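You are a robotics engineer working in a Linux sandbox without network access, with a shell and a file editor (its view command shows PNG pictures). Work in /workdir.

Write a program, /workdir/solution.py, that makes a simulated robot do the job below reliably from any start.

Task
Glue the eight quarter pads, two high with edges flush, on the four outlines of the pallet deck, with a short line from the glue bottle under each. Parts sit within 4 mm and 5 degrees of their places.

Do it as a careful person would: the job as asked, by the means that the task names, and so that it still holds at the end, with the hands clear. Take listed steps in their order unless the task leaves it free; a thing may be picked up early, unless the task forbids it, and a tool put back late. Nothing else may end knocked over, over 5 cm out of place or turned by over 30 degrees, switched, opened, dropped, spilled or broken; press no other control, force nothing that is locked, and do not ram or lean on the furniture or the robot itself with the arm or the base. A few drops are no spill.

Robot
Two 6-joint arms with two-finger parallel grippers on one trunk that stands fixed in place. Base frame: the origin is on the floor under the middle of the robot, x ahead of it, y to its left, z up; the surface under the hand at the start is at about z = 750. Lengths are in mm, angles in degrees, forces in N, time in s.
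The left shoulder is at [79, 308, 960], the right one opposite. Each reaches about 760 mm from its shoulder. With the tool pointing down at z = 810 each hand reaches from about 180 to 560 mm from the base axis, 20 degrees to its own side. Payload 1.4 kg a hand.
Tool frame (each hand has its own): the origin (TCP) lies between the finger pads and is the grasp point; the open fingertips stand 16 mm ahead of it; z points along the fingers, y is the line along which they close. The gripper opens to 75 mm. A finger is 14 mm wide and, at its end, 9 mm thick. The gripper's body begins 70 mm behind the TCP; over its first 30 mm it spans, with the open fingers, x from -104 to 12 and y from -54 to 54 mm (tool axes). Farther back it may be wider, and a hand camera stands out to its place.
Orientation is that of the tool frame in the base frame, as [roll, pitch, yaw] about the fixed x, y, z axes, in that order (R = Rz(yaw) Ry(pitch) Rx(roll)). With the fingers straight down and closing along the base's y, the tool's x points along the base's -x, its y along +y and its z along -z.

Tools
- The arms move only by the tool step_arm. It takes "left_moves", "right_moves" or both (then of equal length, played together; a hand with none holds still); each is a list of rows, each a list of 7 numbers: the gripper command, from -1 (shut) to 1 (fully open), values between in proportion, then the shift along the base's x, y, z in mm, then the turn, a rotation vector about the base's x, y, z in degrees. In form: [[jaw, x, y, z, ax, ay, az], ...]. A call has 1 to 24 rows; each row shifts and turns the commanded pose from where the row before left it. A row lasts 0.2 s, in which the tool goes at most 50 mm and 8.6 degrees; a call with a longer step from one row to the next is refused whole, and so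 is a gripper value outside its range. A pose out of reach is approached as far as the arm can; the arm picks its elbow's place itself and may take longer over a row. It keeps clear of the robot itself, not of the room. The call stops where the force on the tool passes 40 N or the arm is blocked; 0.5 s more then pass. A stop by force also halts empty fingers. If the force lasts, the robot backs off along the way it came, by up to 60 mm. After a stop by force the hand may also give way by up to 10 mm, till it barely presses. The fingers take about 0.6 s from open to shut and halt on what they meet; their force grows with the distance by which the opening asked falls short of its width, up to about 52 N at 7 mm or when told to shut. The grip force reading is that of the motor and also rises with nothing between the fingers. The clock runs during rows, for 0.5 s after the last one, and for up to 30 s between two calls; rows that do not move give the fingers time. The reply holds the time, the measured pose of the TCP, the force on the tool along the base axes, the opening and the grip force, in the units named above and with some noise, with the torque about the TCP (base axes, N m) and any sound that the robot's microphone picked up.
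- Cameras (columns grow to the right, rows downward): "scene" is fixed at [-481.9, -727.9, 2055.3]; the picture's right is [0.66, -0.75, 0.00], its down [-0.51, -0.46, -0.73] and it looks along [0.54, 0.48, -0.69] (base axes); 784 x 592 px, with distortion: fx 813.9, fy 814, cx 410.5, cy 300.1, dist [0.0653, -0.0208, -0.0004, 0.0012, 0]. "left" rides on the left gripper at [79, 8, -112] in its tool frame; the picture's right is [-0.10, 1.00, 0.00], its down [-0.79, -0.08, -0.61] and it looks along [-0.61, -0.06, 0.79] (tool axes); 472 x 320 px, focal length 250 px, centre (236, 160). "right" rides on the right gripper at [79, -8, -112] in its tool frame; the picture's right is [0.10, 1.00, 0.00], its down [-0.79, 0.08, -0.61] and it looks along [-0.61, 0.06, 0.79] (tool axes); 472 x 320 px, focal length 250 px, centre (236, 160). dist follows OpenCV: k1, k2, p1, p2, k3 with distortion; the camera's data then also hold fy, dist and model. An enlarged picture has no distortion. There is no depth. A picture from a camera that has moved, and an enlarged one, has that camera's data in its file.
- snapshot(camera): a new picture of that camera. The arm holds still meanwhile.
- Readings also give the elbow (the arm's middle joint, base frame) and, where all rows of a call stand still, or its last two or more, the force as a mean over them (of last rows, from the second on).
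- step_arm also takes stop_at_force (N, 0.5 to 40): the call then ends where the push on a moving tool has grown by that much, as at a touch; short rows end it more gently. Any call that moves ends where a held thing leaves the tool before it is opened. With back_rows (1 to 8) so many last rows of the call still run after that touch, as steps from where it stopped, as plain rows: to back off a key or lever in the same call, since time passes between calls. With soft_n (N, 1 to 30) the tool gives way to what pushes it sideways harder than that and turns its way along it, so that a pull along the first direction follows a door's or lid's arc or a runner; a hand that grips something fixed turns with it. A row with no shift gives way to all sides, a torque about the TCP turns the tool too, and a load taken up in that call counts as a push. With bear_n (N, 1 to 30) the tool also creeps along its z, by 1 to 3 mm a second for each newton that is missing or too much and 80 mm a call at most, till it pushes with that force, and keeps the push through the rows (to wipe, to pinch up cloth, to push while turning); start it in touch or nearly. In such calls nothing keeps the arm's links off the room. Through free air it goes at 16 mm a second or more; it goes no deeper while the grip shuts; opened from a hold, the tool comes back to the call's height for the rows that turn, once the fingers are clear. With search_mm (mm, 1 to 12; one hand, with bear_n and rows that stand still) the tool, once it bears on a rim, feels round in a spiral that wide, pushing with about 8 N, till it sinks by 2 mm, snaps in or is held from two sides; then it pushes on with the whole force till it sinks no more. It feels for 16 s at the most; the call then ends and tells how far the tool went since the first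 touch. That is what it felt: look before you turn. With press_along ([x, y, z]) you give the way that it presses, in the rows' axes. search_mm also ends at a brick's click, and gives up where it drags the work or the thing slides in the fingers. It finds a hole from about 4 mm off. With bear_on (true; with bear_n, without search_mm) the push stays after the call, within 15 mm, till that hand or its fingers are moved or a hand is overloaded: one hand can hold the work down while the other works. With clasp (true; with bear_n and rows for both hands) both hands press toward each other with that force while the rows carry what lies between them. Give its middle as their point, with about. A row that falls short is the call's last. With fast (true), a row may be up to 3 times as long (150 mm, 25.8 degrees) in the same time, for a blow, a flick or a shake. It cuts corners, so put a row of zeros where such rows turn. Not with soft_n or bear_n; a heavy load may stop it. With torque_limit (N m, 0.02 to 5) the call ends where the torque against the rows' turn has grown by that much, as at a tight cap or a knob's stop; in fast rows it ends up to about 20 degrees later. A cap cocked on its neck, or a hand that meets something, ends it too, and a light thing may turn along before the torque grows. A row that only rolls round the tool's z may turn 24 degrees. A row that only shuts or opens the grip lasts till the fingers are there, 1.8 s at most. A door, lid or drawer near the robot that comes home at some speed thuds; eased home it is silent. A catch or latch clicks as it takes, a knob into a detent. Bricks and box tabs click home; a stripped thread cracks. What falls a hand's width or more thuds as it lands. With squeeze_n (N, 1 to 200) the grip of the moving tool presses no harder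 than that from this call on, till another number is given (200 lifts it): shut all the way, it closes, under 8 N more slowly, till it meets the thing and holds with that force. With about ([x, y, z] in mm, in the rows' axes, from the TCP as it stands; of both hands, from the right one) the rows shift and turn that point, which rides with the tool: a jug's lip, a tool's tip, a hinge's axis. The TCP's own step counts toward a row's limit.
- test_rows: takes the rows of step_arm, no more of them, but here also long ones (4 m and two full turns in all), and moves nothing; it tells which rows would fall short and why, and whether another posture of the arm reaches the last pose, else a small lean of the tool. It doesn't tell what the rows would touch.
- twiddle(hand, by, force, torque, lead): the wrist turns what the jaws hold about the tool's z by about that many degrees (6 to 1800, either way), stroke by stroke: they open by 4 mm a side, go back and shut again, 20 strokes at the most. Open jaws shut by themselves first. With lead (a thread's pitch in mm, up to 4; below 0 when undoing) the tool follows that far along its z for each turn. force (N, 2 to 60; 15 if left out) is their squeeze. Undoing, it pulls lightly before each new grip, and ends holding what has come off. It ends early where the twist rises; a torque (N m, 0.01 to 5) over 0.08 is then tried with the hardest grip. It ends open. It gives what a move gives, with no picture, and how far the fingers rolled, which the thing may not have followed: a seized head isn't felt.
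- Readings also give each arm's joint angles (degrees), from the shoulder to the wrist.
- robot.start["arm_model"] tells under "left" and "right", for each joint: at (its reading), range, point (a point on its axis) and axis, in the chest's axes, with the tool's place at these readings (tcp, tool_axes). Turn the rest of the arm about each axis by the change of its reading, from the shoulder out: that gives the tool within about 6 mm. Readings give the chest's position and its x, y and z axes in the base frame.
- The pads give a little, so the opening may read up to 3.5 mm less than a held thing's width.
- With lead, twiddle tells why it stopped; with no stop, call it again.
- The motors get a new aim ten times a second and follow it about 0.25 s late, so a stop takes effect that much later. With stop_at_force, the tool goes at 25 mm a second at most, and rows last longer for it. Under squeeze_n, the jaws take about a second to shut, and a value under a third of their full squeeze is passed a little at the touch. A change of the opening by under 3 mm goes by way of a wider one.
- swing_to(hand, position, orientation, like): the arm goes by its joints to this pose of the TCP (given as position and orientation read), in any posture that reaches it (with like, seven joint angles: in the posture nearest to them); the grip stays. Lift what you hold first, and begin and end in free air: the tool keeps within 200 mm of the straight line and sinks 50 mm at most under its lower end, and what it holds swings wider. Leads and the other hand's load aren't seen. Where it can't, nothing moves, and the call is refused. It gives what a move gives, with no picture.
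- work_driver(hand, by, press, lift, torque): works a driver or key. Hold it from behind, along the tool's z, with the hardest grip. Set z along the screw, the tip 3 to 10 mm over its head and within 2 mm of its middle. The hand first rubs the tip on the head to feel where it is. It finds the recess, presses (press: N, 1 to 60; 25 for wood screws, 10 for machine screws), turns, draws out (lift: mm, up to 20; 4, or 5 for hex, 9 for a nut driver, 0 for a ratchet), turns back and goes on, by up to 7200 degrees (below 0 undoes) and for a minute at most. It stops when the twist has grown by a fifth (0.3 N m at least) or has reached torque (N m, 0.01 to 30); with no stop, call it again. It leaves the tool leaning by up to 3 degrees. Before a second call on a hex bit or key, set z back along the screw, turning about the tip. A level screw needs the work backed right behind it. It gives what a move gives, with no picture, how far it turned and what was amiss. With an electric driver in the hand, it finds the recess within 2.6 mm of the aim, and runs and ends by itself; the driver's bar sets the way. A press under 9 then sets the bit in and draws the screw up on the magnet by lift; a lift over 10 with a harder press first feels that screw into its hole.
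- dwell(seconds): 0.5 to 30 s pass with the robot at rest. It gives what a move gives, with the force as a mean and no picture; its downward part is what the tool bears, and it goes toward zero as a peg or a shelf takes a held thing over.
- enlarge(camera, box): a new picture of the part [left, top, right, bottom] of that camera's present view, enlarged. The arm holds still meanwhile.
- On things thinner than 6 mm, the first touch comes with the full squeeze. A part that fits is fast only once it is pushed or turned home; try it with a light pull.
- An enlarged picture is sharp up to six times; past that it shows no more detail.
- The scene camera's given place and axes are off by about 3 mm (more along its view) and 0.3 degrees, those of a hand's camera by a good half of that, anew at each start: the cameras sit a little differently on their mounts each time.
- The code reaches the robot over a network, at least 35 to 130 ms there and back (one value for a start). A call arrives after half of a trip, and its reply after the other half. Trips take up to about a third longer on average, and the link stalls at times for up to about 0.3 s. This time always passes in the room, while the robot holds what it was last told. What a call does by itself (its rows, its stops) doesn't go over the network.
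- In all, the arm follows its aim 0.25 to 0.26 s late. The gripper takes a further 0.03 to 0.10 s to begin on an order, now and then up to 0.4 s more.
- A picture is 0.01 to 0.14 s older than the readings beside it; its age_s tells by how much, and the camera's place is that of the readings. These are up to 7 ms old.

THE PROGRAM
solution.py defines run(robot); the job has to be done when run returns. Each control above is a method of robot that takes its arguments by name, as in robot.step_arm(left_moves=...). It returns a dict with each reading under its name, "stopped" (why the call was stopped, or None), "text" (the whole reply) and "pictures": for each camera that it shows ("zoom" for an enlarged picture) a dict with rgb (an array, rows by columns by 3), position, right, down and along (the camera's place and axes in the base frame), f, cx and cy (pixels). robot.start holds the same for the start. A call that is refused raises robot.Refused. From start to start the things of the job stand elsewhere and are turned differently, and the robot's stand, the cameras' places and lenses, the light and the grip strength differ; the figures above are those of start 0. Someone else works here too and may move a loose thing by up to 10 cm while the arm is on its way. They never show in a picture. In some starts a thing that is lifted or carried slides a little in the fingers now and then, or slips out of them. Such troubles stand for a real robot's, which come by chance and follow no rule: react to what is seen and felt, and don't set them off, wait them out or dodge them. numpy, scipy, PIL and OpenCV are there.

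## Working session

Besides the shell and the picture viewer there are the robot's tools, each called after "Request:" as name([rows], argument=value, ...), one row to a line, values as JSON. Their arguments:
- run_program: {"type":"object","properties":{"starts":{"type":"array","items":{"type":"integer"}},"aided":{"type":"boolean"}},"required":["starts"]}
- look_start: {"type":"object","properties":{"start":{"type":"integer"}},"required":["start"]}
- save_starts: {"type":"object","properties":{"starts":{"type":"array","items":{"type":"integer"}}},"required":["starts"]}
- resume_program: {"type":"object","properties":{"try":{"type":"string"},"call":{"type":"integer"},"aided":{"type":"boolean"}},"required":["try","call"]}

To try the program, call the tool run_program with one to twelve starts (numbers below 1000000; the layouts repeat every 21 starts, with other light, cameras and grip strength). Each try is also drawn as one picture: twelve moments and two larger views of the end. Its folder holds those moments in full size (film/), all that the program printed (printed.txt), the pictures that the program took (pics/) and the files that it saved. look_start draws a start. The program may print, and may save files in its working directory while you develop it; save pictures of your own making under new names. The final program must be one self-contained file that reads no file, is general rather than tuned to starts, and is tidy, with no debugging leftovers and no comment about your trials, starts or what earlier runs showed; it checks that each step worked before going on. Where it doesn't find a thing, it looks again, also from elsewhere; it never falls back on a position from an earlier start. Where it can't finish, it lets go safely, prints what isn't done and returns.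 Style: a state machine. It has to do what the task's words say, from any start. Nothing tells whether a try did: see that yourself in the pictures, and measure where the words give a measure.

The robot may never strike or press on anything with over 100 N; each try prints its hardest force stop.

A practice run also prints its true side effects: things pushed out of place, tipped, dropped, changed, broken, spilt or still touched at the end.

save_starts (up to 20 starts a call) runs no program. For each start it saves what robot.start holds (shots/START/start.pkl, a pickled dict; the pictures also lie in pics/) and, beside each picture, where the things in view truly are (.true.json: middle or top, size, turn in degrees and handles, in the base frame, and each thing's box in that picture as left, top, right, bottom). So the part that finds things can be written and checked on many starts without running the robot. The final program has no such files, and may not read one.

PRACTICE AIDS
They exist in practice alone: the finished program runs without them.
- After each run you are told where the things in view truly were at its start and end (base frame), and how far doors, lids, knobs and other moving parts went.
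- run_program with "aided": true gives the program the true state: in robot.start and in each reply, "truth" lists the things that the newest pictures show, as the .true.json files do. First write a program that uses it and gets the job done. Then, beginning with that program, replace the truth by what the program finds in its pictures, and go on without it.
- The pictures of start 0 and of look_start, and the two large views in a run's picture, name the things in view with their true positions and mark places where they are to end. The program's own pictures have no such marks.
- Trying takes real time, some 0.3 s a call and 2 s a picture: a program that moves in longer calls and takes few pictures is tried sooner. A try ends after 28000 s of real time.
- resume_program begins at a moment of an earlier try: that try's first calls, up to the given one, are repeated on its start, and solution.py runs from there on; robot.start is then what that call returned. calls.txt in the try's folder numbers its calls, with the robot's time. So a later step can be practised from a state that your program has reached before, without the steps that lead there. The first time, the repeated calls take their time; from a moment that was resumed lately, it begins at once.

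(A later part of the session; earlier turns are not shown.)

View /workdir/tmp/m.png

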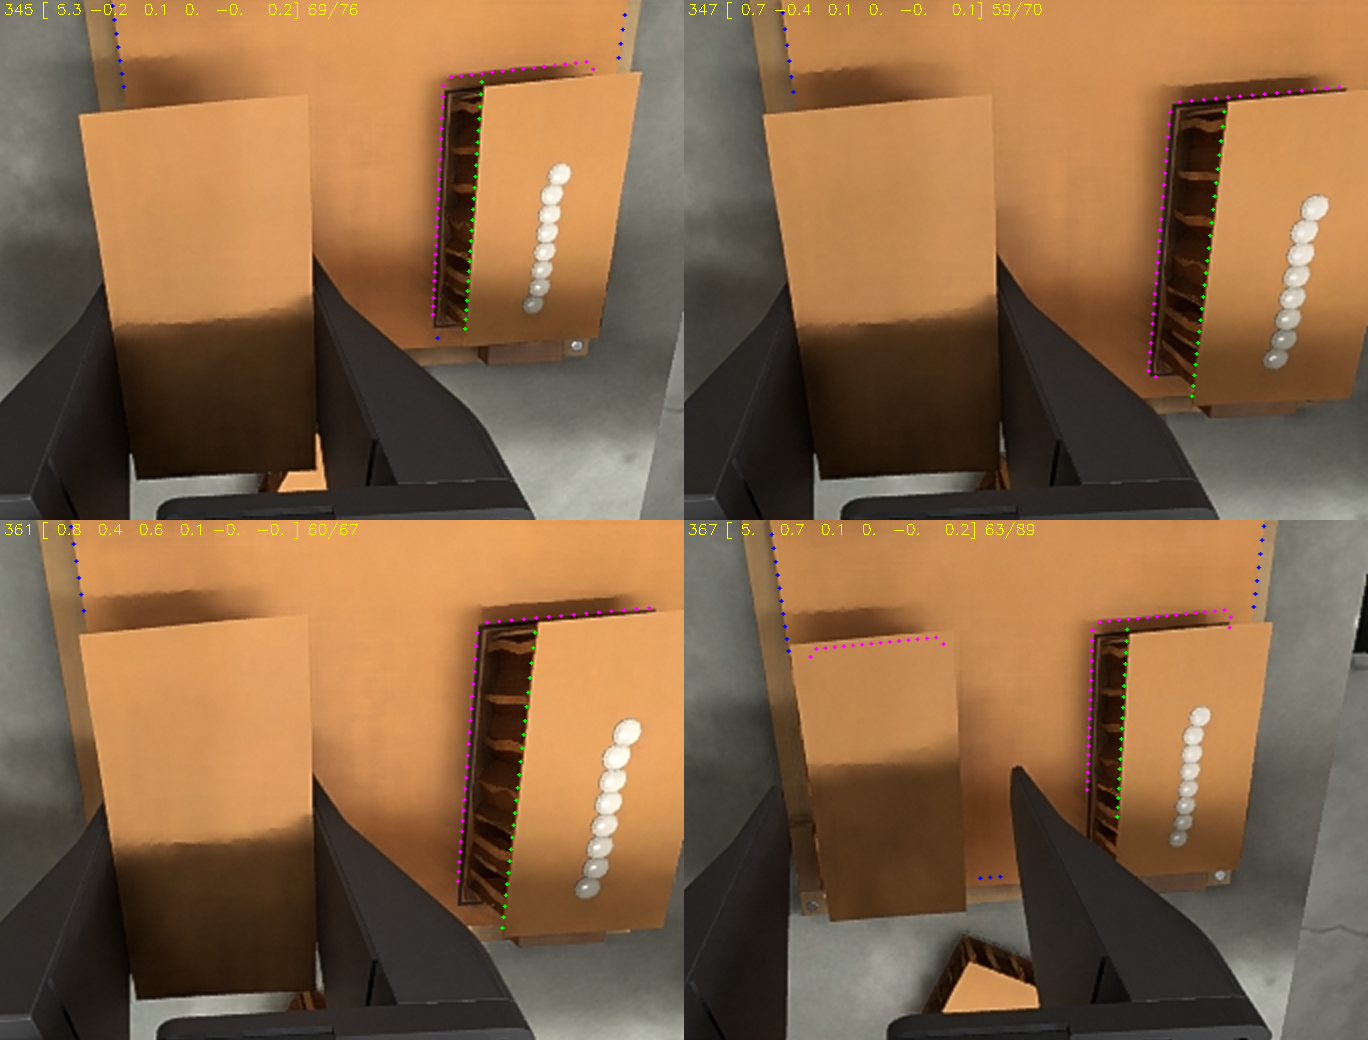

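```bash
cd /workdir; ls; wc -l src/*; cat src/10_base* src/20_vision*
```

```text
dev
pics
runs
shots
solution.py
src
start0
tmp
   253 src/10_base.py
   462 src/20_vision.py
   359 src/30_arm.py
   542 src/40_plan.py
   599 src/50_job.py
  2215 total
"""Glue eight quarter pads, two high and flush, on the four outlines of the pallet deck.

The job is a state machine (class Job, at the end). Lengths are in mm and angles in degrees.
Poses are 4 x 4 matrices in the base frame; most helpers also take stacks of them.
"""
import re
from collections import namedtuple
from dataclasses import dataclass
from functools import partial
from itertools import product

import cv2
import numpy as np
from numpy.linalg import inv, norm
from scipy.optimize import least_squares, linear_sum_assignment
from scipy.spatial.transform import Rotation

# ------------------------------------------------------------------------------------ the things

TABLE = 750.0
PAD = np.array([50.0, 26.5, 15.0])          # half sizes; a pad's frame lies in its middle
LINER = 1.2                                 # the thickness of its top and bottom sheets
DECK = np.array([150.0, 100.0, 7.5])        # half sizes; the deck's frame lies on its top
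DECK_TOP = 773.0
PROPPED = 4.4                               # the deck's slope with its far part on the jig's stops
OUTLINES = [(x, y) for y in (61.5, -61.5) for x in (-88.0, 88.0)]
OUTLINE = (51.5, 28.0)                      # half sizes, to the middle of the printed line
BOTTLE_RADIUS = 21.0                        # the bottle's frame lies at its tip, which points down
BOTTLE_LENGTH = 142.0
BOTTLE_NECK = 34.0                          # where its white body begins, measured from the tip
LABEL = (78.0, 128.0)                       # the black band round that body
BOTTLE_GRIP = 88.0                          # where the fingers take it, near its weight's middle
HOLDER_FLOOR, HOLDER_RIM = 768.0, 821.0
BENCH = ((-425.0, 470.0), (-150.0, 380.0))  # the free work top round the deck, in the deck's frame


class Trouble(Exception):
    """A step didn't work as it should."""


# -------------------------------------------------------------------------------------- geometry

X, Y, Z = 0, 1, 2


def shift(x=0.0, y=0.0, z=0.0):
    offset = np.stack(np.broadcast_arrays(x, y, z), -1)
    pose = np.tile(np.eye(4), offset.shape[:-1] + (1, 1))
    pose[..., :3, 3] = offset
    return pose


def turn(axis, degrees):
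    angle = np.radians(degrees)
    pose = np.tile(np.eye(4), np.shape(angle) + (1, 1))
    i, j = (axis + 1) % 3, (axis + 2) % 3
    pose[..., i, i] = pose[..., j, j] = np.cos(angle)
    pose[..., j, i], pose[..., i, j] = np.sin(angle), -np.sin(angle)
    return pose


def twist(step):
    """The pose for a shift and a rotation vector (six numbers)."""
    step = np.asarray(step, float)
    pose = shift(*step[..., :3].T)
    pose[..., :3, :3] = Rotation.from_rotvec(step[..., 3:], degrees=True).as_matrix()
    return pose


def untwist(pose):
    rotation = Rotation.from_matrix(pose[..., :3, :3]).as_rotvec(degrees=True)
    return np.concatenate([pose[..., :3, 3], rotation], -1)


def step_between(a, b):
    """The shift and the turn, along the base axes, that lead from one pose to another."""
    step = untwist(b @ inv(a))
    step[..., :3] = b[..., :3, 3] - a[..., :3, 3]
    return step


def apply(pose, points):
    return np.asarray(points) @ np.swapaxes(pose[..., :3, :3], -1, -2) + pose[..., None, :3, 3]


def flat(x, y, z, yaw=0.0):
    return shift(x, y, z) @ turn(Z, yaw)


def heading(vector):
    return np.degrees(np.arctan2(vector[..., 1], vector[..., 0]))


def levelled(pose, z):
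    return flat(pose[0, 3], pose[1, 3], z, heading(pose[:3, 0]))


def apart(a, b):
    """The distance between two poses as seen from above."""
    return norm(a[..., :2, 3] - b[..., :2, 3], axis=-1)


def likeness(poses, others):
    """For each pose: 1 for each of the others that it equals, and less for one that it is near to."""
    return sum(np.exp(-norm((poses - other)[..., :3, :] * [90, 90, 90, 1], axis=(-2, -1)) / 35) for other in others)


def raised(pose, by):
    return shift(z=by) @ pose


def combinations(*values):
    return np.array(list(product(*values)), float).T


def pointing(tilt):
    """Fingers down and leaning towards +x by tilt, with the camera on the -x side."""
    return turn(Y, 180.0 - np.asarray(tilt))


# An upright solid in its own frame: a box of half sizes `half`, its sides rounded out by `radius`.
Solid = namedtuple("Solid", "pose half radius", defaults=(0.0,))


def block(frame, xs, ys, zs):
    low, high = np.array([xs, ys, zs], float).T
    return Solid(frame @ shift(*(low + high) / 2), (high - low) / 2)


def column(place, radius, bottom, top):
    middle = shift(place[0, 3], place[1, 3], (bottom + top) / 2)
    return Solid(middle, np.array([0.0, 0.0, (top - bottom) / 2]), radius)


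def distance(points, solids):
    """The signed distance from each point to the nearest of the solids."""
    def outside(a, b):
        return np.hypot(np.maximum(a, 0), np.maximum(b, 0)) + np.minimum(np.maximum(a, b), 0)

    nearest = np.full(points.shape[:-1], np.inf)
    for pose, half, radius in solids:
        d = np.abs((points - pose[:3, 3]) @ pose[:3, :3]) - half
        nearest = np.minimum(nearest, outside(outside(d[..., 0], d[..., 1]) - radius, d[..., 2]))
    return nearest


def rim(half, spacing, gap=0.0):
    """Points along the sides of a rectangle at z = 0, and their outward normals."""
    points, normals = [], []
    for axis, sign in product((X, Y), (-1, 1)):
        length = half[1 - axis] - gap
        for along in np.linspace(-length, length, int(2 * length / spacing) + 1):
            normals.append(sign * np.eye(3)[axis])
            points.append(normals[-1] * half[axis] + np.eye(3)[1 - axis] * along)
    return np.array(points), np.array(normals)


# ------------------------------------------------------------------------------------ kinematics

UPPER_ARM, FOREARM, FOREARM_BEND = 264.0, np.hypot(245, 60), np.degrees(np.arctan2(60, 245))
WRIST_TO_TCP = shift(44.0, 0.0, 166.3)
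LONGEST_SPAN = 513.5        # from shoulder to forearm's end; the elbow is never quite straight
JOINT_RANGE = np.array([[-148, -88, FOREARM_BEND + 12, -86, 3, -117], [173, 118, 173, 86, 177, 117]])
JOINT_STIFFNESS = np.array([80, 80, 80, 10, 10, 10.0])      # N m per radian
JOINT_FRICTION = np.array([0.24, 0.72, 0.52, 0.46, 0.28, 0.38])   # as a lag in degrees
FINGERTIP = 16.0
SHELF = block(np.eye(4), (-78, 161), (-431, 431), (802, 864))    # the robot's own shoulder plate


def finger(sign, opening):
    """The corners of one finger's cross-sections, in the tool frame."""
    sections = ((FINGERTIP, -7, 7, 9), (0, -17, 7, 9), (-22, -39, 9, 13),
                (-42, -65, 10, 19), (-49, -93, 11, 21), (-70, -93, 12, 27))
    return np.array([(x, sign * (opening / 2 + y), z)
                     for z, back, front, thick in sections for x in (back, front) for y in (0, thick)])


class Chain:
    """The kinematics of one arm (side 1: left, -1: right), whose stand may be a little off."""

    def __init__(self, side, stand_error=np.zeros(6)):
        self.side = side
        self.stand = shift(60.0, 300.0 * side, 960.0) @ twist(stand_error)

    def links(self, q):
        """The frames of shoulder, elbow, forearm's end, wrist and tool."""
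        q = np.moveaxis(np.asarray(q), -1, 0)
        shoulder = self.stand @ turn(Z, -self.side * q[0]) @ shift(20.0)
        elbow = shoulder @ turn(Y, q[1]) @ shift(z=UPPER_ARM)
        forearm = elbow @ turn(Y, q[2] - 90) @ shift(245.0, 0.0, 60.0)
        wrist = forearm @ turn(Y, q[3] - 90) @ shift(z=-74.0)
        hand = wrist @ turn(X, self.side * (q[4] - 90)) @ turn(Z, self.side * q[5]) @ turn(Y, 180.0)
        return shoulder, elbow, forearm, wrist, hand @ WRIST_TO_TCP

    def forward(self, q):
        return self.links(q)[-1]

    def inverse(self, pose):
        """The joint angles for a tool pose; out of reach, the arm is stretched towards it."""
        def corner(a, b, opposite):
            return np.degrees(np.arccos(np.clip((a * a + b * b - opposite ** 2) / (2 * a * b), -1, 1)))

        hand = inv(self.stand) @ pose @ inv(WRIST_TO_TCP)
        wrist = hand[..., :3, 3]
        swing = heading(wrist)
        r = turn(Z, -swing) @ hand @ turn(Y, 180.0)
        pitch = np.arctan2(r[..., 0, 2], r[..., 2, 2])
        lean = -np.degrees(np.arcsin(np.clip(r[..., 1, 2], -1, 1)))
        spin = np.degrees(np.arctan2(r[..., 1, 0], r[..., 1, 1]))
        out = norm(wrist[..., :2], axis=-1) - 20 + 74 * np.sin(pitch)
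        up = wrist[..., 2] + 74 * np.cos(pitch)
        span = np.minimum(np.hypot(out, up), LONGEST_SPAN)
        shoulder = np.degrees(np.arctan2(out, up)) - corner(UPPER_ARM, span, FOREARM)
        elbow = 180 - corner(UPPER_ARM, FOREARM, span) + FOREARM_BEND
        nod = np.degrees(pitch) - shoulder - elbow + 180
        return np.stack([-self.side * swing, shoulder, elbow, nod, 90 + self.side * lean, self.side * spin], -1)

    def weight_moments(self, q):
        """How hard the arm's own weight bears on each joint, in rough units."""
        frames = self.links(q)
        r = [(frame[..., :3, 3] * frames[0][..., :3, 0]).sum(-1) / 100 for frame in frames]
        masses = [((r[0] + r[1]) / 2, 1.4), ((r[1] + r[2]) / 2, 1.0), (r[3], 0.8), ((r[3] + r[4]) / 2, 0.7)]
        moments = [sum((at - r[j]) * mass for at, mass in masses[j:]) for j in range(3)]
        sideways = 0.6 * self.side * (frames[4][..., :3, 2] * frames[0][..., :3, 1]).sum(-1)
        return np.stack([0 * sideways, *moments, sideways, 0 * sideways], -1)

    def give(self, q, force, point):
        """How far the joints give way when the hand exerts a force at a point of the tool frame."""
        places = apply(self.forward(q[:, None] + np.vstack([np.zeros(6), 0.01 * np.eye(6)])), [point])[:, :, 0]
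        levers = (places[:, 1:] - places[:, :1]) / np.radians(0.01) / 1000
        return np.degrees(levers @ np.asarray(force, float) / JOINT_STIFFNESS)

    def guard_gap(self, q, opening):
        """How far the fingers are from where the robot, which goes by its motors, shuns its own shelf."""
        sections = np.reshape([finger(sign, opening) for sign in (-1, 1)], (2, -1, 4, 3))
        points = np.linspace(sections[:, :-1], sections[:, 1:], 3).reshape(-1, 3)
        points[points[:, X] > 0, X] *= 0.6
        return distance(apply(self.forward(q), points), [SHELF]).min(-1) - 7.5

    def clearance(self, q, opening, solids, load=None):
        """The gap between the solids and balls that cover the arm, its hand and what that holds."""
        shoulder, elbow, forearm, wrist, tool = self.links(q)
        hand = [(*point, 1.5) for sign in (-1, 1) for point in finger(sign, opening)]
        hand += [(x, y, -87, 21) for x in (-88, -60, -32, -4) for y in (-45, -15, 15, 45)]
        hand += [(-44, 0, -128, 42), (-44, 0, -166, 42), (40, 0, -115, 16), (84, 0, -119, 29)]
        hand = np.array(hand, float) if load is None else np.vstack([hand, load])
        centres = np.concatenate([apply(tool, hand[:, :3]), apply(wrist, [(55, 0, 0)]), apply(elbow, [(0, 0, 0)]),
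                                  apply(forearm, [(0, 0, 0), (-70, 0, 0), (-140, 0, 0)])], -2)
        upper_arm = np.linspace(raised(shoulder, -90.0)[..., :3, 3], elbow[..., :3, 3], 8, axis=-2)
        camera = apply(tool, [(84, 0, -119)])
        camera_gap = np.minimum(norm(upper_arm - camera, axis=-1).min(-1) - 104, camera[..., 0, Z] - 26 - TABLE)
        return np.minimum((distance(centres, solids) - np.r_[hand[:, 3], 44, 50, 45, 40, 40]).min(-1), camera_gap)


# ---------------------------------------------------------------------------------------- vision

# Points on the edges of a model, with the way along each edge, the way out, and what it looks like.
Edges = namedtuple("Edges", "points along outward respond")
Fit = namedtuple("Fit", "pose shown found information")


def camera_pose(picture):
    pose = shift(*picture["position"])
    pose[:3, :3] = np.array([picture["right"], picture["down"], picture["along"]]).T
    return pose


def shape_of(solid):
    """Points all over the box round a solid."""
    return apply(solid.pose, combinations(*[np.linspace(-1, 1, 7)] * 3).T * (solid.half + [solid.radius, solid.radius, 0]))


class View:
    """A picture, the pose of its camera, and the part of it that the robot's own hand leaves free."""

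    def __init__(self, picture, camera, body, fingers):
        self.rgb = np.asarray(picture["rgb"], np.float32)
        self.smooth = cv2.GaussianBlur(self.rgb, (0, 0), 0.7)
        self.camera, self.eye = camera, camera[:3, 3]
        self.focal = np.array([picture["f"], picture.get("fy", picture["f"])])
        self.centre = np.array([picture["cx"], picture["cy"]]) - 0.5
        self.dist = picture.get("dist", np.zeros(5))
        self.frame = np.zeros(self.rgb.shape[:2], np.uint8)
        self.frame[3:-3, 3:-3] = 1
        self.beyond_body = self.without(body, self.frame)
        self.free = self.without(fingers, self.beyond_body)

    def pixels(self, points):
        local = (points - self.eye) @ self.camera[:3, :3]
        ray = np.clip(local[..., :2] / np.maximum(local[..., 2:], 1.0), -3, 3)
        u, v = ray[..., 0], ray[..., 1]
        k1, k2, p1, p2, k3 = self.dist
        r = np.minimum(u * u + v * v, 0.6)
        gain = 1 + r * (k1 + r * (k2 + r * k3))
        bent = np.stack([u * gain + 2 * p1 * u * v + p2 * (r + 2 * u * u),
                         v * gain + 2 * p2 * u * v + p1 * (r + 2 * v * v)], -1)
        return bent * self.focal + self.centre

    def without(self, shapes, mask=None, margin=2):
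        """The free part of the picture, less these convex shapes (each a set of points) and a margin."""
        mask = (self.free if mask is None else mask).copy()
        for shape in shapes:
            ahead = shape[(shape - self.eye) @ self.camera[:3, 2] > 0]
            if len(ahead):
                outline = cv2.convexHull(np.round(self.pixels(ahead)).astype(np.int32))
                cv2.fillConvexPoly(mask, outline, 0)
                cv2.polylines(mask, [outline], True, 0, 2 * margin + 1)
        return mask

    def sample(self, image, pixels):
        grid = pixels.reshape(-1, pixels.shape[-2], 2).astype(np.float32)
        return cv2.remap(image, grid, None, cv2.INTER_LINEAR).reshape(pixels.shape[:-1] + image.shape[2:])

    def shows(self, points, mask=None):
        return self.sample(self.free if mask is None else mask, self.pixels(points)) > 0

    def cardboard(self):
        """From -1 to 1 for each pixel: how much it looks like a lit cardboard top."""
        rgb = cv2.GaussianBlur(self.rgb, (0, 0), 0.8)
        amount = orange(rgb)
        tinted = amount > 0.35 * rgb[..., 0] + 5
        bright = np.percentile(amount[tinted], 92) if tinted.any() else 255.0
        return (np.clip((amount / bright - 0.35) * 5, 0, 1) * tinted * 2 - 1).astype(np.float32)

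    def textures(self):
        """From 0 to 1 for each pixel: how much it looks like smooth cardboard, and like a pad's open side."""
< truncated lines 342-464 >
...given in `frame`."""
    points, normals = rim(PAD, 4.0, 3.0)
    return flat_edges(view, frame, apply(pad @ shift(z=PAD[Z]), points), normals @ pad[:3, :3].T, cardboard_edge, mask)


def by_contrast(view, frame, edges):
    """Split the edges of a top into strong ones, over a side face in view, and those that may be faint."""
    points, along, outward, _ = edges
    towards = apply(inv(frame), [view.eye]) - points
    strong = (towards * outward).sum(1) > 0.12 * norm(towards, axis=1)
    return [Edges(points[strong] - [0, 0, LINER / 2], along[strong], outward[strong], cardboard_edge),
            Edges(points[~strong], along[~strong], outward[~strong], faint_edge)]


def rectangles(view, evidence, plane, area, half, cell, least):
    """Rectangles in an area of a level plane that the evidence (an image, -1 to 1) fills, best first."""
    xs, ys = (np.arange(low - 60, high + 60, cell) for low, high in area)
    points = apply(plane, np.stack(np.broadcast_arrays(xs, ys[:, None], 0.0), -1))
    steep = view.eye[Z] - plane[Z, 3] > 0.25 * norm(points - view.eye, axis=-1)
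    plan = (view.sample(evidence, view.pixels(points)) * steep).astype(np.float32)
    size = int(norm(half[:2]) / cell) + 5
    u, v = np.meshgrid(*[np.arange(-size, size + 1) * cell] * 2)
    angles = np.arange(0, 180, 10.0)
    scores = []
    for angle in np.radians(angles):
        beyond = np.maximum(np.abs(u * np.cos(angle) + v * np.sin(angle)) - half[X],
                            np.abs(v * np.cos(angle) - u * np.sin(angle)) - half[Y])
        inside, round_it = beyond < 0, (beyond > 0.5 * cell) & (beyond < 3 * cell)
        pattern = inside / inside.sum() - 0.6 * round_it / round_it.sum()
        scores.append(cv2.filter2D(plan, -1, pattern.astype(np.float32), borderType=cv2.BORDER_CONSTANT))
    best, which = np.max(scores, 0), np.argmax(scores, 0)
    found = []
    while best.max() > least and len(found) < 14:
        row, col = np.unravel_index(best.argmax(), best.shape)
        found.append(plane @ flat(xs[col], ys[row], 0.0, angles[which[row, col]]))
        best[np.hypot(xs - xs[col], ys[:, None] - ys[row]) < 1.7 * half[Y]] = -1
    return found


def fit_deck(view, guess):
    """The bare deck near a rough guess, by its four outlines; None if they aren't there."""
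    def model(pose):
        return [outline_edges(view, pose, shift(x, y)) for x, y in OUTLINES]

    starts = [guess @ shift(x, y) for x, y in ((0, 0), (12, 0), (-12, 0), (0, 12), (0, -12))]
    fits = [track(view, start, model, (30, 30, 20, 4, 4, 6), (12, 12, 8, 5, 3, 2.5)) for start in starts]
    fit = max(fits, key=lambda fit: fit.found)
    return fit if fit.found > max(110, 0.5 * fit.shown) else None


def deck_candidates(view):
    """Large cardboard rectangles within the robot's reach, with their y axes away from it."""
    found = rectangles(view, view.cardboard() * view.free, shift(z=DECK_TOP), ((0, 750), (-750, 750)), DECK + 8, 7.0, 0.3)
    found = [pose for pose in found if norm(pose[:2, 3]) < 720][:3]
    return [pose if pose[:2, 1] @ pose[:2, 3] > 0 else pose @ turn(Z, 180.0) for pose in found]


def fit_pad(view, guess, spread=(15, 15, 2, 0.3, 0.3, 15), reaches=(8, 5, 3, 2.5), mask=None, least=42):
    """A loose pad near a guess; None unless most of its top's edges are found."""
    fit = track(view, guess, lambda pose: [top_edges(view, pose, mask=mask)], spread, reaches)
    if fit.found < max(least, 0.7 * fit.shown):
        return None
    points, normals = rim(PAD, 10.0, 6.0)
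    towards = apply(inv(fit.pose), [view.eye]) - points
    facing = (towards * normals).sum(1) > 0.2 * norm(towards, axis=1)
    top = view.sample(view.rgb, view.pixels(apply(fit.pose, points - 8 * normals + [0, 0, PAD[Z]])))[:, 0]
    sides = view.sample(view.rgb, view.pixels(apply(fit.pose, points)))[facing, 0]
    return fit if len(sides) == 0 or np.median(sides) < 0.75 * np.median(top) else None


def agreement(view, edges, poses, gap):
    """For each pose, how well the picture shows cardboard that ends at these edges (0 to 1),
    going by the colours `gap` pixels to either side."""
    at = view.pixels(apply(poses, edges.points))
    along = view.pixels(apply(poses, edges.points + edges.along)) - at
    across = along[..., ::-1] * [gap, -gap] / (norm(along, axis=-1, keepdims=True) + 1e-9)
    out = view.pixels(apply(poses[0], edges.points + edges.outward)) - at[0]
    across *= np.sign((out * across[0]).sum(-1, keepdims=True))
    inside, outside = view.sample(view.smooth, at - across), view.sample(view.smooth, at + across)
    tinted = np.clip((orange(inside) / (inside[..., 0] + 8) - 0.25) / 0.15, 0, 1)
    return (tinted * np.tanh(norm(np.log((outside + 8) / (inside + 8)), axis=-1) / 0.5)).mean(1)


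def search(rate, guess, spread):
    """Find a thing far from a guess, by trying many poses and closing in on the best of them.
    `rate(poses, gap)` scores poses, with a leeway of so many pixels."""
    random, spread = np.random.default_rng(0), np.asarray(spread, float)
    best = np.zeros((1, 6))
    for scatter, gap in ((1.0, 6.0), (0.35, 4.5), (0.2, 3.0), (0.12, 2.0), (0.07, 1.5), (0.04, 1.5)):
        states = best[random.integers(len(best), size=1500)] + scatter * spread * random.normal(size=(1500, 6))
        states[:len(best)] = best
        scores = rate(guess @ twist(states), gap)
        order = np.argsort(0.004 * ((states / (spread + 1e-6)) ** 2).sum(1) - scores)[:40]
        best = states[order]
    return guess @ twist(best[0]), scores[order[0]]


def held_edges(view, pose):
    """The edges of a held pad: those of its top and, where its near end shows, of both liners there."""
    points, along, outward, _ = top_edges(view, pose, mask=view.beyond_body)
    if apply(inv(pose), [view.eye])[0, X] < -PAD[X]:
        points[outward[:, X] < 0, Z] -= LINER
    if apply(inv(pose), [view.eye])[0, X] < -PAD[X] - 10:
        low = np.linspace(-PAD, PAD * [-1, 1, -1], 22)[1:-1]
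        low = low[view.shows(apply(pose, low), view.frame)]
        points, along, outward = map(np.vstack, ((points, low), (along, 0 * low + [0, 1, 0]), (outward, 0 * low + [0, 0, -1])))
    return Edges(points, along, outward, cardboard_end)


def fit_held_pad(view, guess):
    """The pad between the fingers: where it should be, unless the picture clearly shows that it has slid."""
    def fit_within(spread):
        pose, score = search(partial(agreement, view, held_edges(view, guess)), guess, spread)
        return track(view, pose, lambda pose: [held_edges(view, pose)], (1.5, 0.5, 1.5, 0.3, 1.0, 0.3), (3, 2.5, 2)), score

    (fit, score), (slid, slid_score) = fit_within((2.5, 1.5, 2.5, 0.4, 0.7, 0.5)), fit_within((3.0, 1.5, 6.0, 0.4, 6.0, 0.5))
    if slid_score > score + 0.06 and slid.found >= fit.found:
        fit, score = slid, slid_score
    return fit if score > 0.5 and fit.found >= 0.4 * fit.shown else None


def follow_slide(view, pose):
    """The pose of a held pad: the given one, unless the picture shows that it has slid down."""
    slides = np.r_[0, -3:28:0.5]
    scores = agreement(view, held_edges(view, pose), pose @ shift(z=-slides), 1.0)
    slide = slides[scores.argmax()]
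    if slide <= 1.5 or scores.max() < scores[np.abs(slides) <= 1].max() + 0.05:
        return pose
    return track(view, pose @ shift(z=-slide), lambda pose: [held_edges(view, pose)],
                 (1.0, 0.3, 1.0, 0.1, 0.6, 0.2), (3, 2.5, 2)).pose


def pad_has_gone(view, pose):
    """Whether the near end of a pad's top, right under the hand, is no longer where it was."""
    points, along, outward, respond = held_edges(view, pose)
    near = outward[:, X] < 0
    if near.sum() < 6 or apply(inv(pose), [view.eye])[0, X] > -PAD[X] - 10:
        return False
    offsets, _ = measure(view, pose, Edges(points[near], along[near], outward[near], respond), 9)
    return (np.abs(offsets) < 7).sum() < 0.5 * near.sum()


def pad_lies_at(view, pose, mask):
    """Whether the edges of a pad's top show at this pose, where its dark sides set them off."""
    edges = by_contrast(view, pose, top_edges(view, pose, mask=mask))[0]
    return len(edges.points) >= 6 and (np.abs(measure(view, pose, edges, 7)[0]) < 4).sum() >= 0.5 * len(edges.points)


def find_fallen_pad(views, near, supports):
    """A pad that rests anyhow on the supports, by several pictures; None unless they clearly show one."""
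    sides, normals = rim(PAD, 13.0, 6.0)
    edges = Edges(sides + PAD * [0, 0, 1], np.cross([0, 0, 1.0], normals), normals, None)
    top = combinations((-38, -13, 13, 38), (-15, 0, 15), [PAD[Z]]).T
    textures = [view.textures() for view in views]

    def gap(poses):
        return np.abs(distance(apply(poses, np.vstack([sides, top * [1.3, 1.7, -1], top[1::3] * [1, 1, 0]])), supports).min(-1))

    def rate(poses, leeway):
        scores = []
        for view, (smooth, rough) in zip(views, textures):
            towards = apply(inv(poses), [view.eye]) - sides
            facing = np.clip((towards * normals).sum(-1) / norm(towards, axis=-1) - 0.1, 0, 0.5)
            scores.append(agreement(view, edges, poses, leeway)
                          + 0.4 * view.sample(smooth, view.pixels(apply(poses, top))).mean(-1)
                          + (facing * (4 * view.sample(rough, view.pixels(apply(poses, sides))) - 2)).mean(-1))
        return np.mean(scores, 0) - 0.04 * np.maximum(gap(poses) - 1.5 * leeway, 0)

    x, y, z, yaw = combinations(*[np.arange(-156, 157, 12)] * 2, (20, 38, 53, 68, 98), np.arange(0, 180, 15))
    poses = flat(near[X, 3] + x, near[Y, 3] + y, TABLE + z, yaw)
    poses = poses[gap(poses) < 14]
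    scores, found = np.concatenate([rate(part, 7.0) for part in np.array_split(poses, 4)]), []
    for _ in range(6):
        best = poses[scores.argmax()]
        found.append(search(rate, best, (8, 8, 7, 12, 9, 7)))
        scores[likeness(poses, [best]) > 0.3] = -np.inf
    pose, score = max(found, key=lambda item: item[1])
    return pose if score > 0.95 else None


def glue_on(view, surface):
    """For each millimetre along a pad's place, how many across it are white."""
    x, y = np.meshgrid(np.arange(-45.0, 46), np.arange(-22.0, 23))
    colour = view.sample(view.rgb, view.pixels(apply(surface, np.stack([x, y, 0 * x + 1], -1))))
    blue = colour[..., 2] / (colour[..., 0] + 1)
    return ((blue > np.median(blue) + 0.2) & (colour[..., 2] > 1.25 * np.median(colour[..., 2]))).sum(0)


def bottle_edges(view, pose, pivot=0.0, bare=False):
    """The two ends of the bottle's black band and the bottle's sides, in a frame `pivot` above its tip.
    Where it is `bare`, out of its holder, the lower end of its body shows as well."""
    eye = apply(inv(pose), [view.eye])[0]
    edge_on = np.degrees(np.arccos(BOTTLE_RADIUS / max(norm(eye[:2]), BOTTLE_RADIUS)))
    ends = combinations(np.linspace(-0.75, 0.75, 13) * edge_on, LABEL + (BOTTLE_NECK,) * bare)
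    sides = combinations((-edge_on, edge_on), np.r_[38 if bare else 56:76:3, 82:126:5])
    groups = []
    for (angle, z), respond in ((ends, label_edge), (sides, faint_edge)):
        frames = flat(0.0, 0.0, z - pivot, heading(eye) + angle) @ shift(BOTTLE_RADIUS)
        frames = frames[view.shows(apply(pose, frames[:, :3, 3]))]
        radial, around, up, points = np.moveaxis(frames[:, :3], -1, 0)
        to_white = np.where(np.isclose(points[:, Z:] + pivot, LABEL[0]), -up, up)
        groups.append(Edges(points, around, to_white, respond) if respond is label_edge else Edges(points, up, radial, respond))
    return groups


def shade(view, bottles, heights):
    """For each of these poses of the bottle, how light its near side is at those heights."""
    facing = bottles @ turn(Z, heading(apply(inv(bottles), [view.eye])[:, 0]))
    z, angle = combinations(heights, np.radians([-50, -17, 17, 50]))
    points = apply(facing, np.c_[BOTTLE_RADIUS * np.cos(angle), BOTTLE_RADIUS * np.sin(angle), z])
    return np.percentile(view.sample(view.rgb, view.pixels(points)).mean(-1), 40, axis=1)


def fit_bottle(view, guess, spread=(15, 15, 1.5, 0.3, 0.3, 0), reaches=(8, 5, 3, 2.5), share=0.7):
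    fit = track(view, guess, lambda pose: bottle_edges(view, pose), spread, reaches)
    return fit if fit.found >= max(20, share * fit.shown) else None


def fit_held_bottle(view, guess):
    """The bottle between the fingers, where it should be or else slid and turned some way."""
    pivot, bare = shift(z=BOTTLE_GRIP), bool(guess[Z, 3] > HOLDER_FLOOR + 15)
    hinge = inv(guess)[:3, :3] @ view.tool[:3, Y]
    fits = []
    for pitch in (0, -10, 10) if bare else (0,):
        poses = guess @ pivot @ twist([0, 0, 0, *pitch * hinge]) @ inv(pivot) @ shift(z=np.arange(-56.0, 12))
        body = np.min([shade(view, poses, [LABEL[0] - below]) for below in (2, 6, 10)], 0)
        start = poses[np.argmax(body / (shade(view, poses, [LABEL[0] + 2, LABEL[0] + 5]) + 15))]
        fits.append(track(view, start @ pivot, lambda pose: bottle_edges(view, pose, BOTTLE_GRIP, bare),
                          (4, 2, 4, 1.5, 5, 0) if bare else (2, 2, 4, 1, 1, 0), (12, 8, 5, 3, 2.5)))
        if fits[0].found >= max(30, 0.85 * fits[0].shown):
            break
    fit = max(fits, key=lambda fit: fit.found - 0.5 * fit.shown)
    return fit._replace(pose=fit.pose @ inv(pivot)) if fit.found >= max(13, 0.5 * fit.shown) else None


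def find_bottle(view, frame):
    """The bottle, upright in its holder, anywhere on the bench; None if the picture doesn't show it."""
    x, y = combinations(*[np.arange(*span, 4.0) for span in BENCH])
    tips = apply(frame, np.c_[x, y, 0 * x + HOLDER_FLOOR - TABLE])
    caps = (tips + [0, 0, BOTTLE_LENGTH]).reshape(len(np.unique(x)), -1, 3)
    colour = view.sample(view.rgb, view.pixels(caps)).reshape(-1, 3)
    tips = tips[view.shows(caps).ravel() & (colour.min(1) > 0.7 * colour.max(1)) & (colour.min(1) > 110)]
    if not len(tips):
        return None
    poses = shift(*tips.T)
    band = np.maximum(shade(view, poses, [LABEL[0] + 5, LABEL[0] + 9]), shade(view, poses, [LABEL[1] - 5, LABEL[1] - 9]))
    score = np.minimum(shade(view, poses, [LABEL[0] - 6]), shade(view, poses, [LABEL[1] + 6])) / (band + 15)
    for _ in range(3):
        best = poses[score.argmax()]
        fit = fit_bottle(view, best) if score.max() > 1.3 else None
        if fit and fit.shown > 45:
            return fit
        score[apart(poses, best) < 25] = 0
    return None


def find_pads(view, frame, deck, hidden=()):
    """The pads that lie flat on the bench, as far as the picture shows them beside the hidden shapes."""
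    mask = view.without(hidden)
    evidence = view.cardboard() * view.without([shape_of(Solid(deck, DECK + [10, 12, -7]))], mask)
    found = []
    for top in rectangles(view, evidence, raised(frame, 2 * PAD[Z]), BENCH, PAD, 4.0, 0.65):
        fit = fit_pad(view, raised(top, -PAD[Z]), mask=mask)
        if fit and all(apart(fit.pose, other) > 45 for other in found):
            found.append(fit.pose)
    return found
```

```bash
cd /workdir; sed -n 60,195p src/20_vision.py
```

```text
    def shows(self, points, mask=None):
        return self.sample(self.free if mask is None else mask, self.pixels(points)) > 0

    def cardboard(self):
        """From -1 to 1 for each pixel: how much it looks like a lit cardboard top."""
        rgb = cv2.GaussianBlur(self.rgb, (0, 0), 0.8)
        amount = orange(rgb)
        tinted = amount > 0.35 * rgb[..., 0] + 5
        bright = np.percentile(amount[tinted], 92) if tinted.any() else 255.0
        return (np.clip((amount / bright - 0.35) * 5, 0, 1) * tinted * 2 - 1).astype(np.float32)

    def textures(self):
        """From 0 to 1 for each pixel: how much it looks like smooth cardboard, and like a pad's open side."""
        red = self.smooth[..., 0] + 10
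        contrast = cv2.GaussianBlur(cv2.morphologyEx(np.log(red), cv2.MORPH_GRADIENT, np.ones((3, 3))), (0, 0), 1.5)
        rough = np.clip((contrast - 0.05) / 0.12, 0, 1)
        tinted = np.clip((orange(self.smooth) / red - 0.15) / 0.15, 0, 1) * self.free
        return tinted * (1 - rough), cv2.dilate(tinted, np.ones((5, 5))) * np.maximum(rough, -0.5 * self.cardboard())


def orange(rgb):
    return rgb[..., 0] - rgb[..., 2]


def first_run(marks):
    """In each row, the first unbroken run of marks."""
    return marks & (np.cumsum((np.cumsum(marks, 1) > 0) & ~marks, 1) == 0)


# Each of the next six rates every place along colour profiles that cross an edge outwards
# (two samples a pixel); zero means "not here".

def printed_line(profiles):
    level = np.log(profiles[..., 0] + 5)
    dip = np.minimum(level[:, :-12], level[:, 12:]) - level[:, 6:-6]
    tinted = orange(profiles) > 0.3 * profiles[..., 0] + 5
    return dip * (dip > 0.03) * tinted[:, :-12] * tinted[:, 12:]


def cardboard_edge(profiles):
    amount = orange(profiles)
    inside = amount[:, 3:-9]
    drop = inside - amount[:, 9:-3]
    sharp = (drop > 0.13 * inside + 3) & (amount[:, :-12] > 0.55 * amount.max(1, keepdims=True))
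    return drop * first_run(sharp & (amount[:, :-12] > 0.3 * profiles[:, :-12, 0] + 5))


def dark_border(profiles):
    amount = orange(profiles)
    drop = (amount[:, 3:-9] - amount[:, 9:-3]) * (amount[:, :-12] > 0.3 * profiles[:, :-12, 0] + 5)
    depth = drop / (np.abs(amount[:, 3:-9]) + 8)
    return drop * first_run(depth > np.maximum(0.17, 0.42 * depth.max(1, keepdims=True)))


def cardboard_end(profiles):
    amount = orange(profiles)
    drop = amount[:, 4:-8] - amount[:, 8:-4]
    return drop * (drop > 0.12 * amount[:, 4:-8] + 2.5)


def faint_edge(profiles):
    level = np.log(profiles + 8)
    step = norm(level[:, 8:-4] - level[:, 4:-8], axis=-1)
    return np.sqrt(step) * (step > 0.05)


def label_edge(profiles):
    level = profiles.mean(-1)
    rise = level[:, 9:-3] - level[:, 3:-9]
    return rise * (rise > 0.2 * level[:, 3:-9] + 4) / (level[:, :-12] + 30)


def measure(view, pose, edges, reach):
    """For the edges found within `reach` pixels: how far off they lie, and how a twist moves them."""
    at = view.pixels(apply(pose, edges.points))
    along = view.pixels(apply(pose, edges.points + 0.1 * edges.along)) - at
    along /= norm(along, axis=1, keepdims=True) + 1e-9
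    across = along[:, ::-1] * [1, -1]
    out = view.pixels(apply(pose, edges.points + 0.1 * edges.outward)) - at
    across *= np.sign((across * out).sum(1, keepdims=True))
    steps = np.arange(-reach - 3, reach + 3.1, 0.5)
    grid = at[:, None] + steps[:, None] * across[:, None]
    profiles = sum(view.sample(view.rgb, grid + k * along[:, None]) for k in (-1.5, 0, 1.5)) / 3
    response = edges.respond(cv2.GaussianBlur(profiles, (7, 1), 1.2))
    steps = steps[6:-6]
    peak = (response * np.exp(-0.5 * (steps / reach) ** 2)).argmax(1)
    near = response * (np.abs(np.arange(len(steps)) - peak[:, None]) <= 4)
    weight = np.maximum(near - 0.5 * near.max(1, keepdims=True), 0)
    found = (weight.sum(1) > 0) & (peak > 0) & (peak < len(steps) - 1)
    offset = (weight * steps).sum(1) / (weight.sum(1) + 1e-9)
    moved = view.pixels(apply(pose @ twist(np.eye(6) * 0.01), edges.points))
    slope = ((moved - at) * across).sum(-1).T / 0.01
    return offset[found], slope[found]


def track(view, pose, model, spread, reaches=(8, 5, 3, 2.5)):
    """Fit a model to the picture. `model(pose)` lists its edges in view; `spread` is the doubt
    about the given pose, for the shift along and the turn about its own axes."""
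    prior = np.diag(1 / (np.asarray(spread, float) + 1e-4) ** 2)
    state = np.zeros(6)
    for reach in reaches:
        now = pose @ twist(state)
        groups = [edges for edges in model(now) if len(edges.points)]
        if not groups:
            return Fit(pose, 0, 0, prior)
        offset, slope = (np.concatenate(part) for part in zip(*[measure(view, now, e, reach) for e in groups]))
        step, scale = np.zeros(6), float(reach)
        for _ in range(6):
            weight = 1 / (1 + ((offset - slope @ step) / scale) ** 2) ** 2
            information = slope.T @ (slope * weight[:, None]) + prior
            step = np.linalg.solve(information, slope.T @ (offset * weight) - prior @ state)
            scale = max(0.7 * scale, reach / 3)
        state += step
    found = int((np.abs(offset - slope @ step) < 1.0).sum())
    return Fit(pose @ twist(state), sum(len(edges.points) for edges in groups), found, information)


def flat_edges(view, pose, points, normals, respond, mask):
    keep = view.shows(apply(pose, points), mask)
    return Edges(points[keep], np.cross([0, 0, 1.0], normals[keep]), normals[keep], respond)


def outline_edges(view, frame, place, mask=None):
    """The printed outline round `place`, which is given in `frame`."""
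    points, normals = rim(OUTLINE, 4.0, 3.0)
    return flat_edges(view, frame, apply(place, points), normals, printed_line, mask)


def foot_edges(view, frame, place, mask):
    """The outer edge of an outline, which is all that shows of it round a laid pad."""
    points, normals = rim(np.add(OUTLINE, 1.3), 4.0, 3.0)
    return flat_edges(view, frame, apply(place, points), -normals, dark_border, mask)


def top_edges(view, frame, pad=np.eye(4), mask=None):
```

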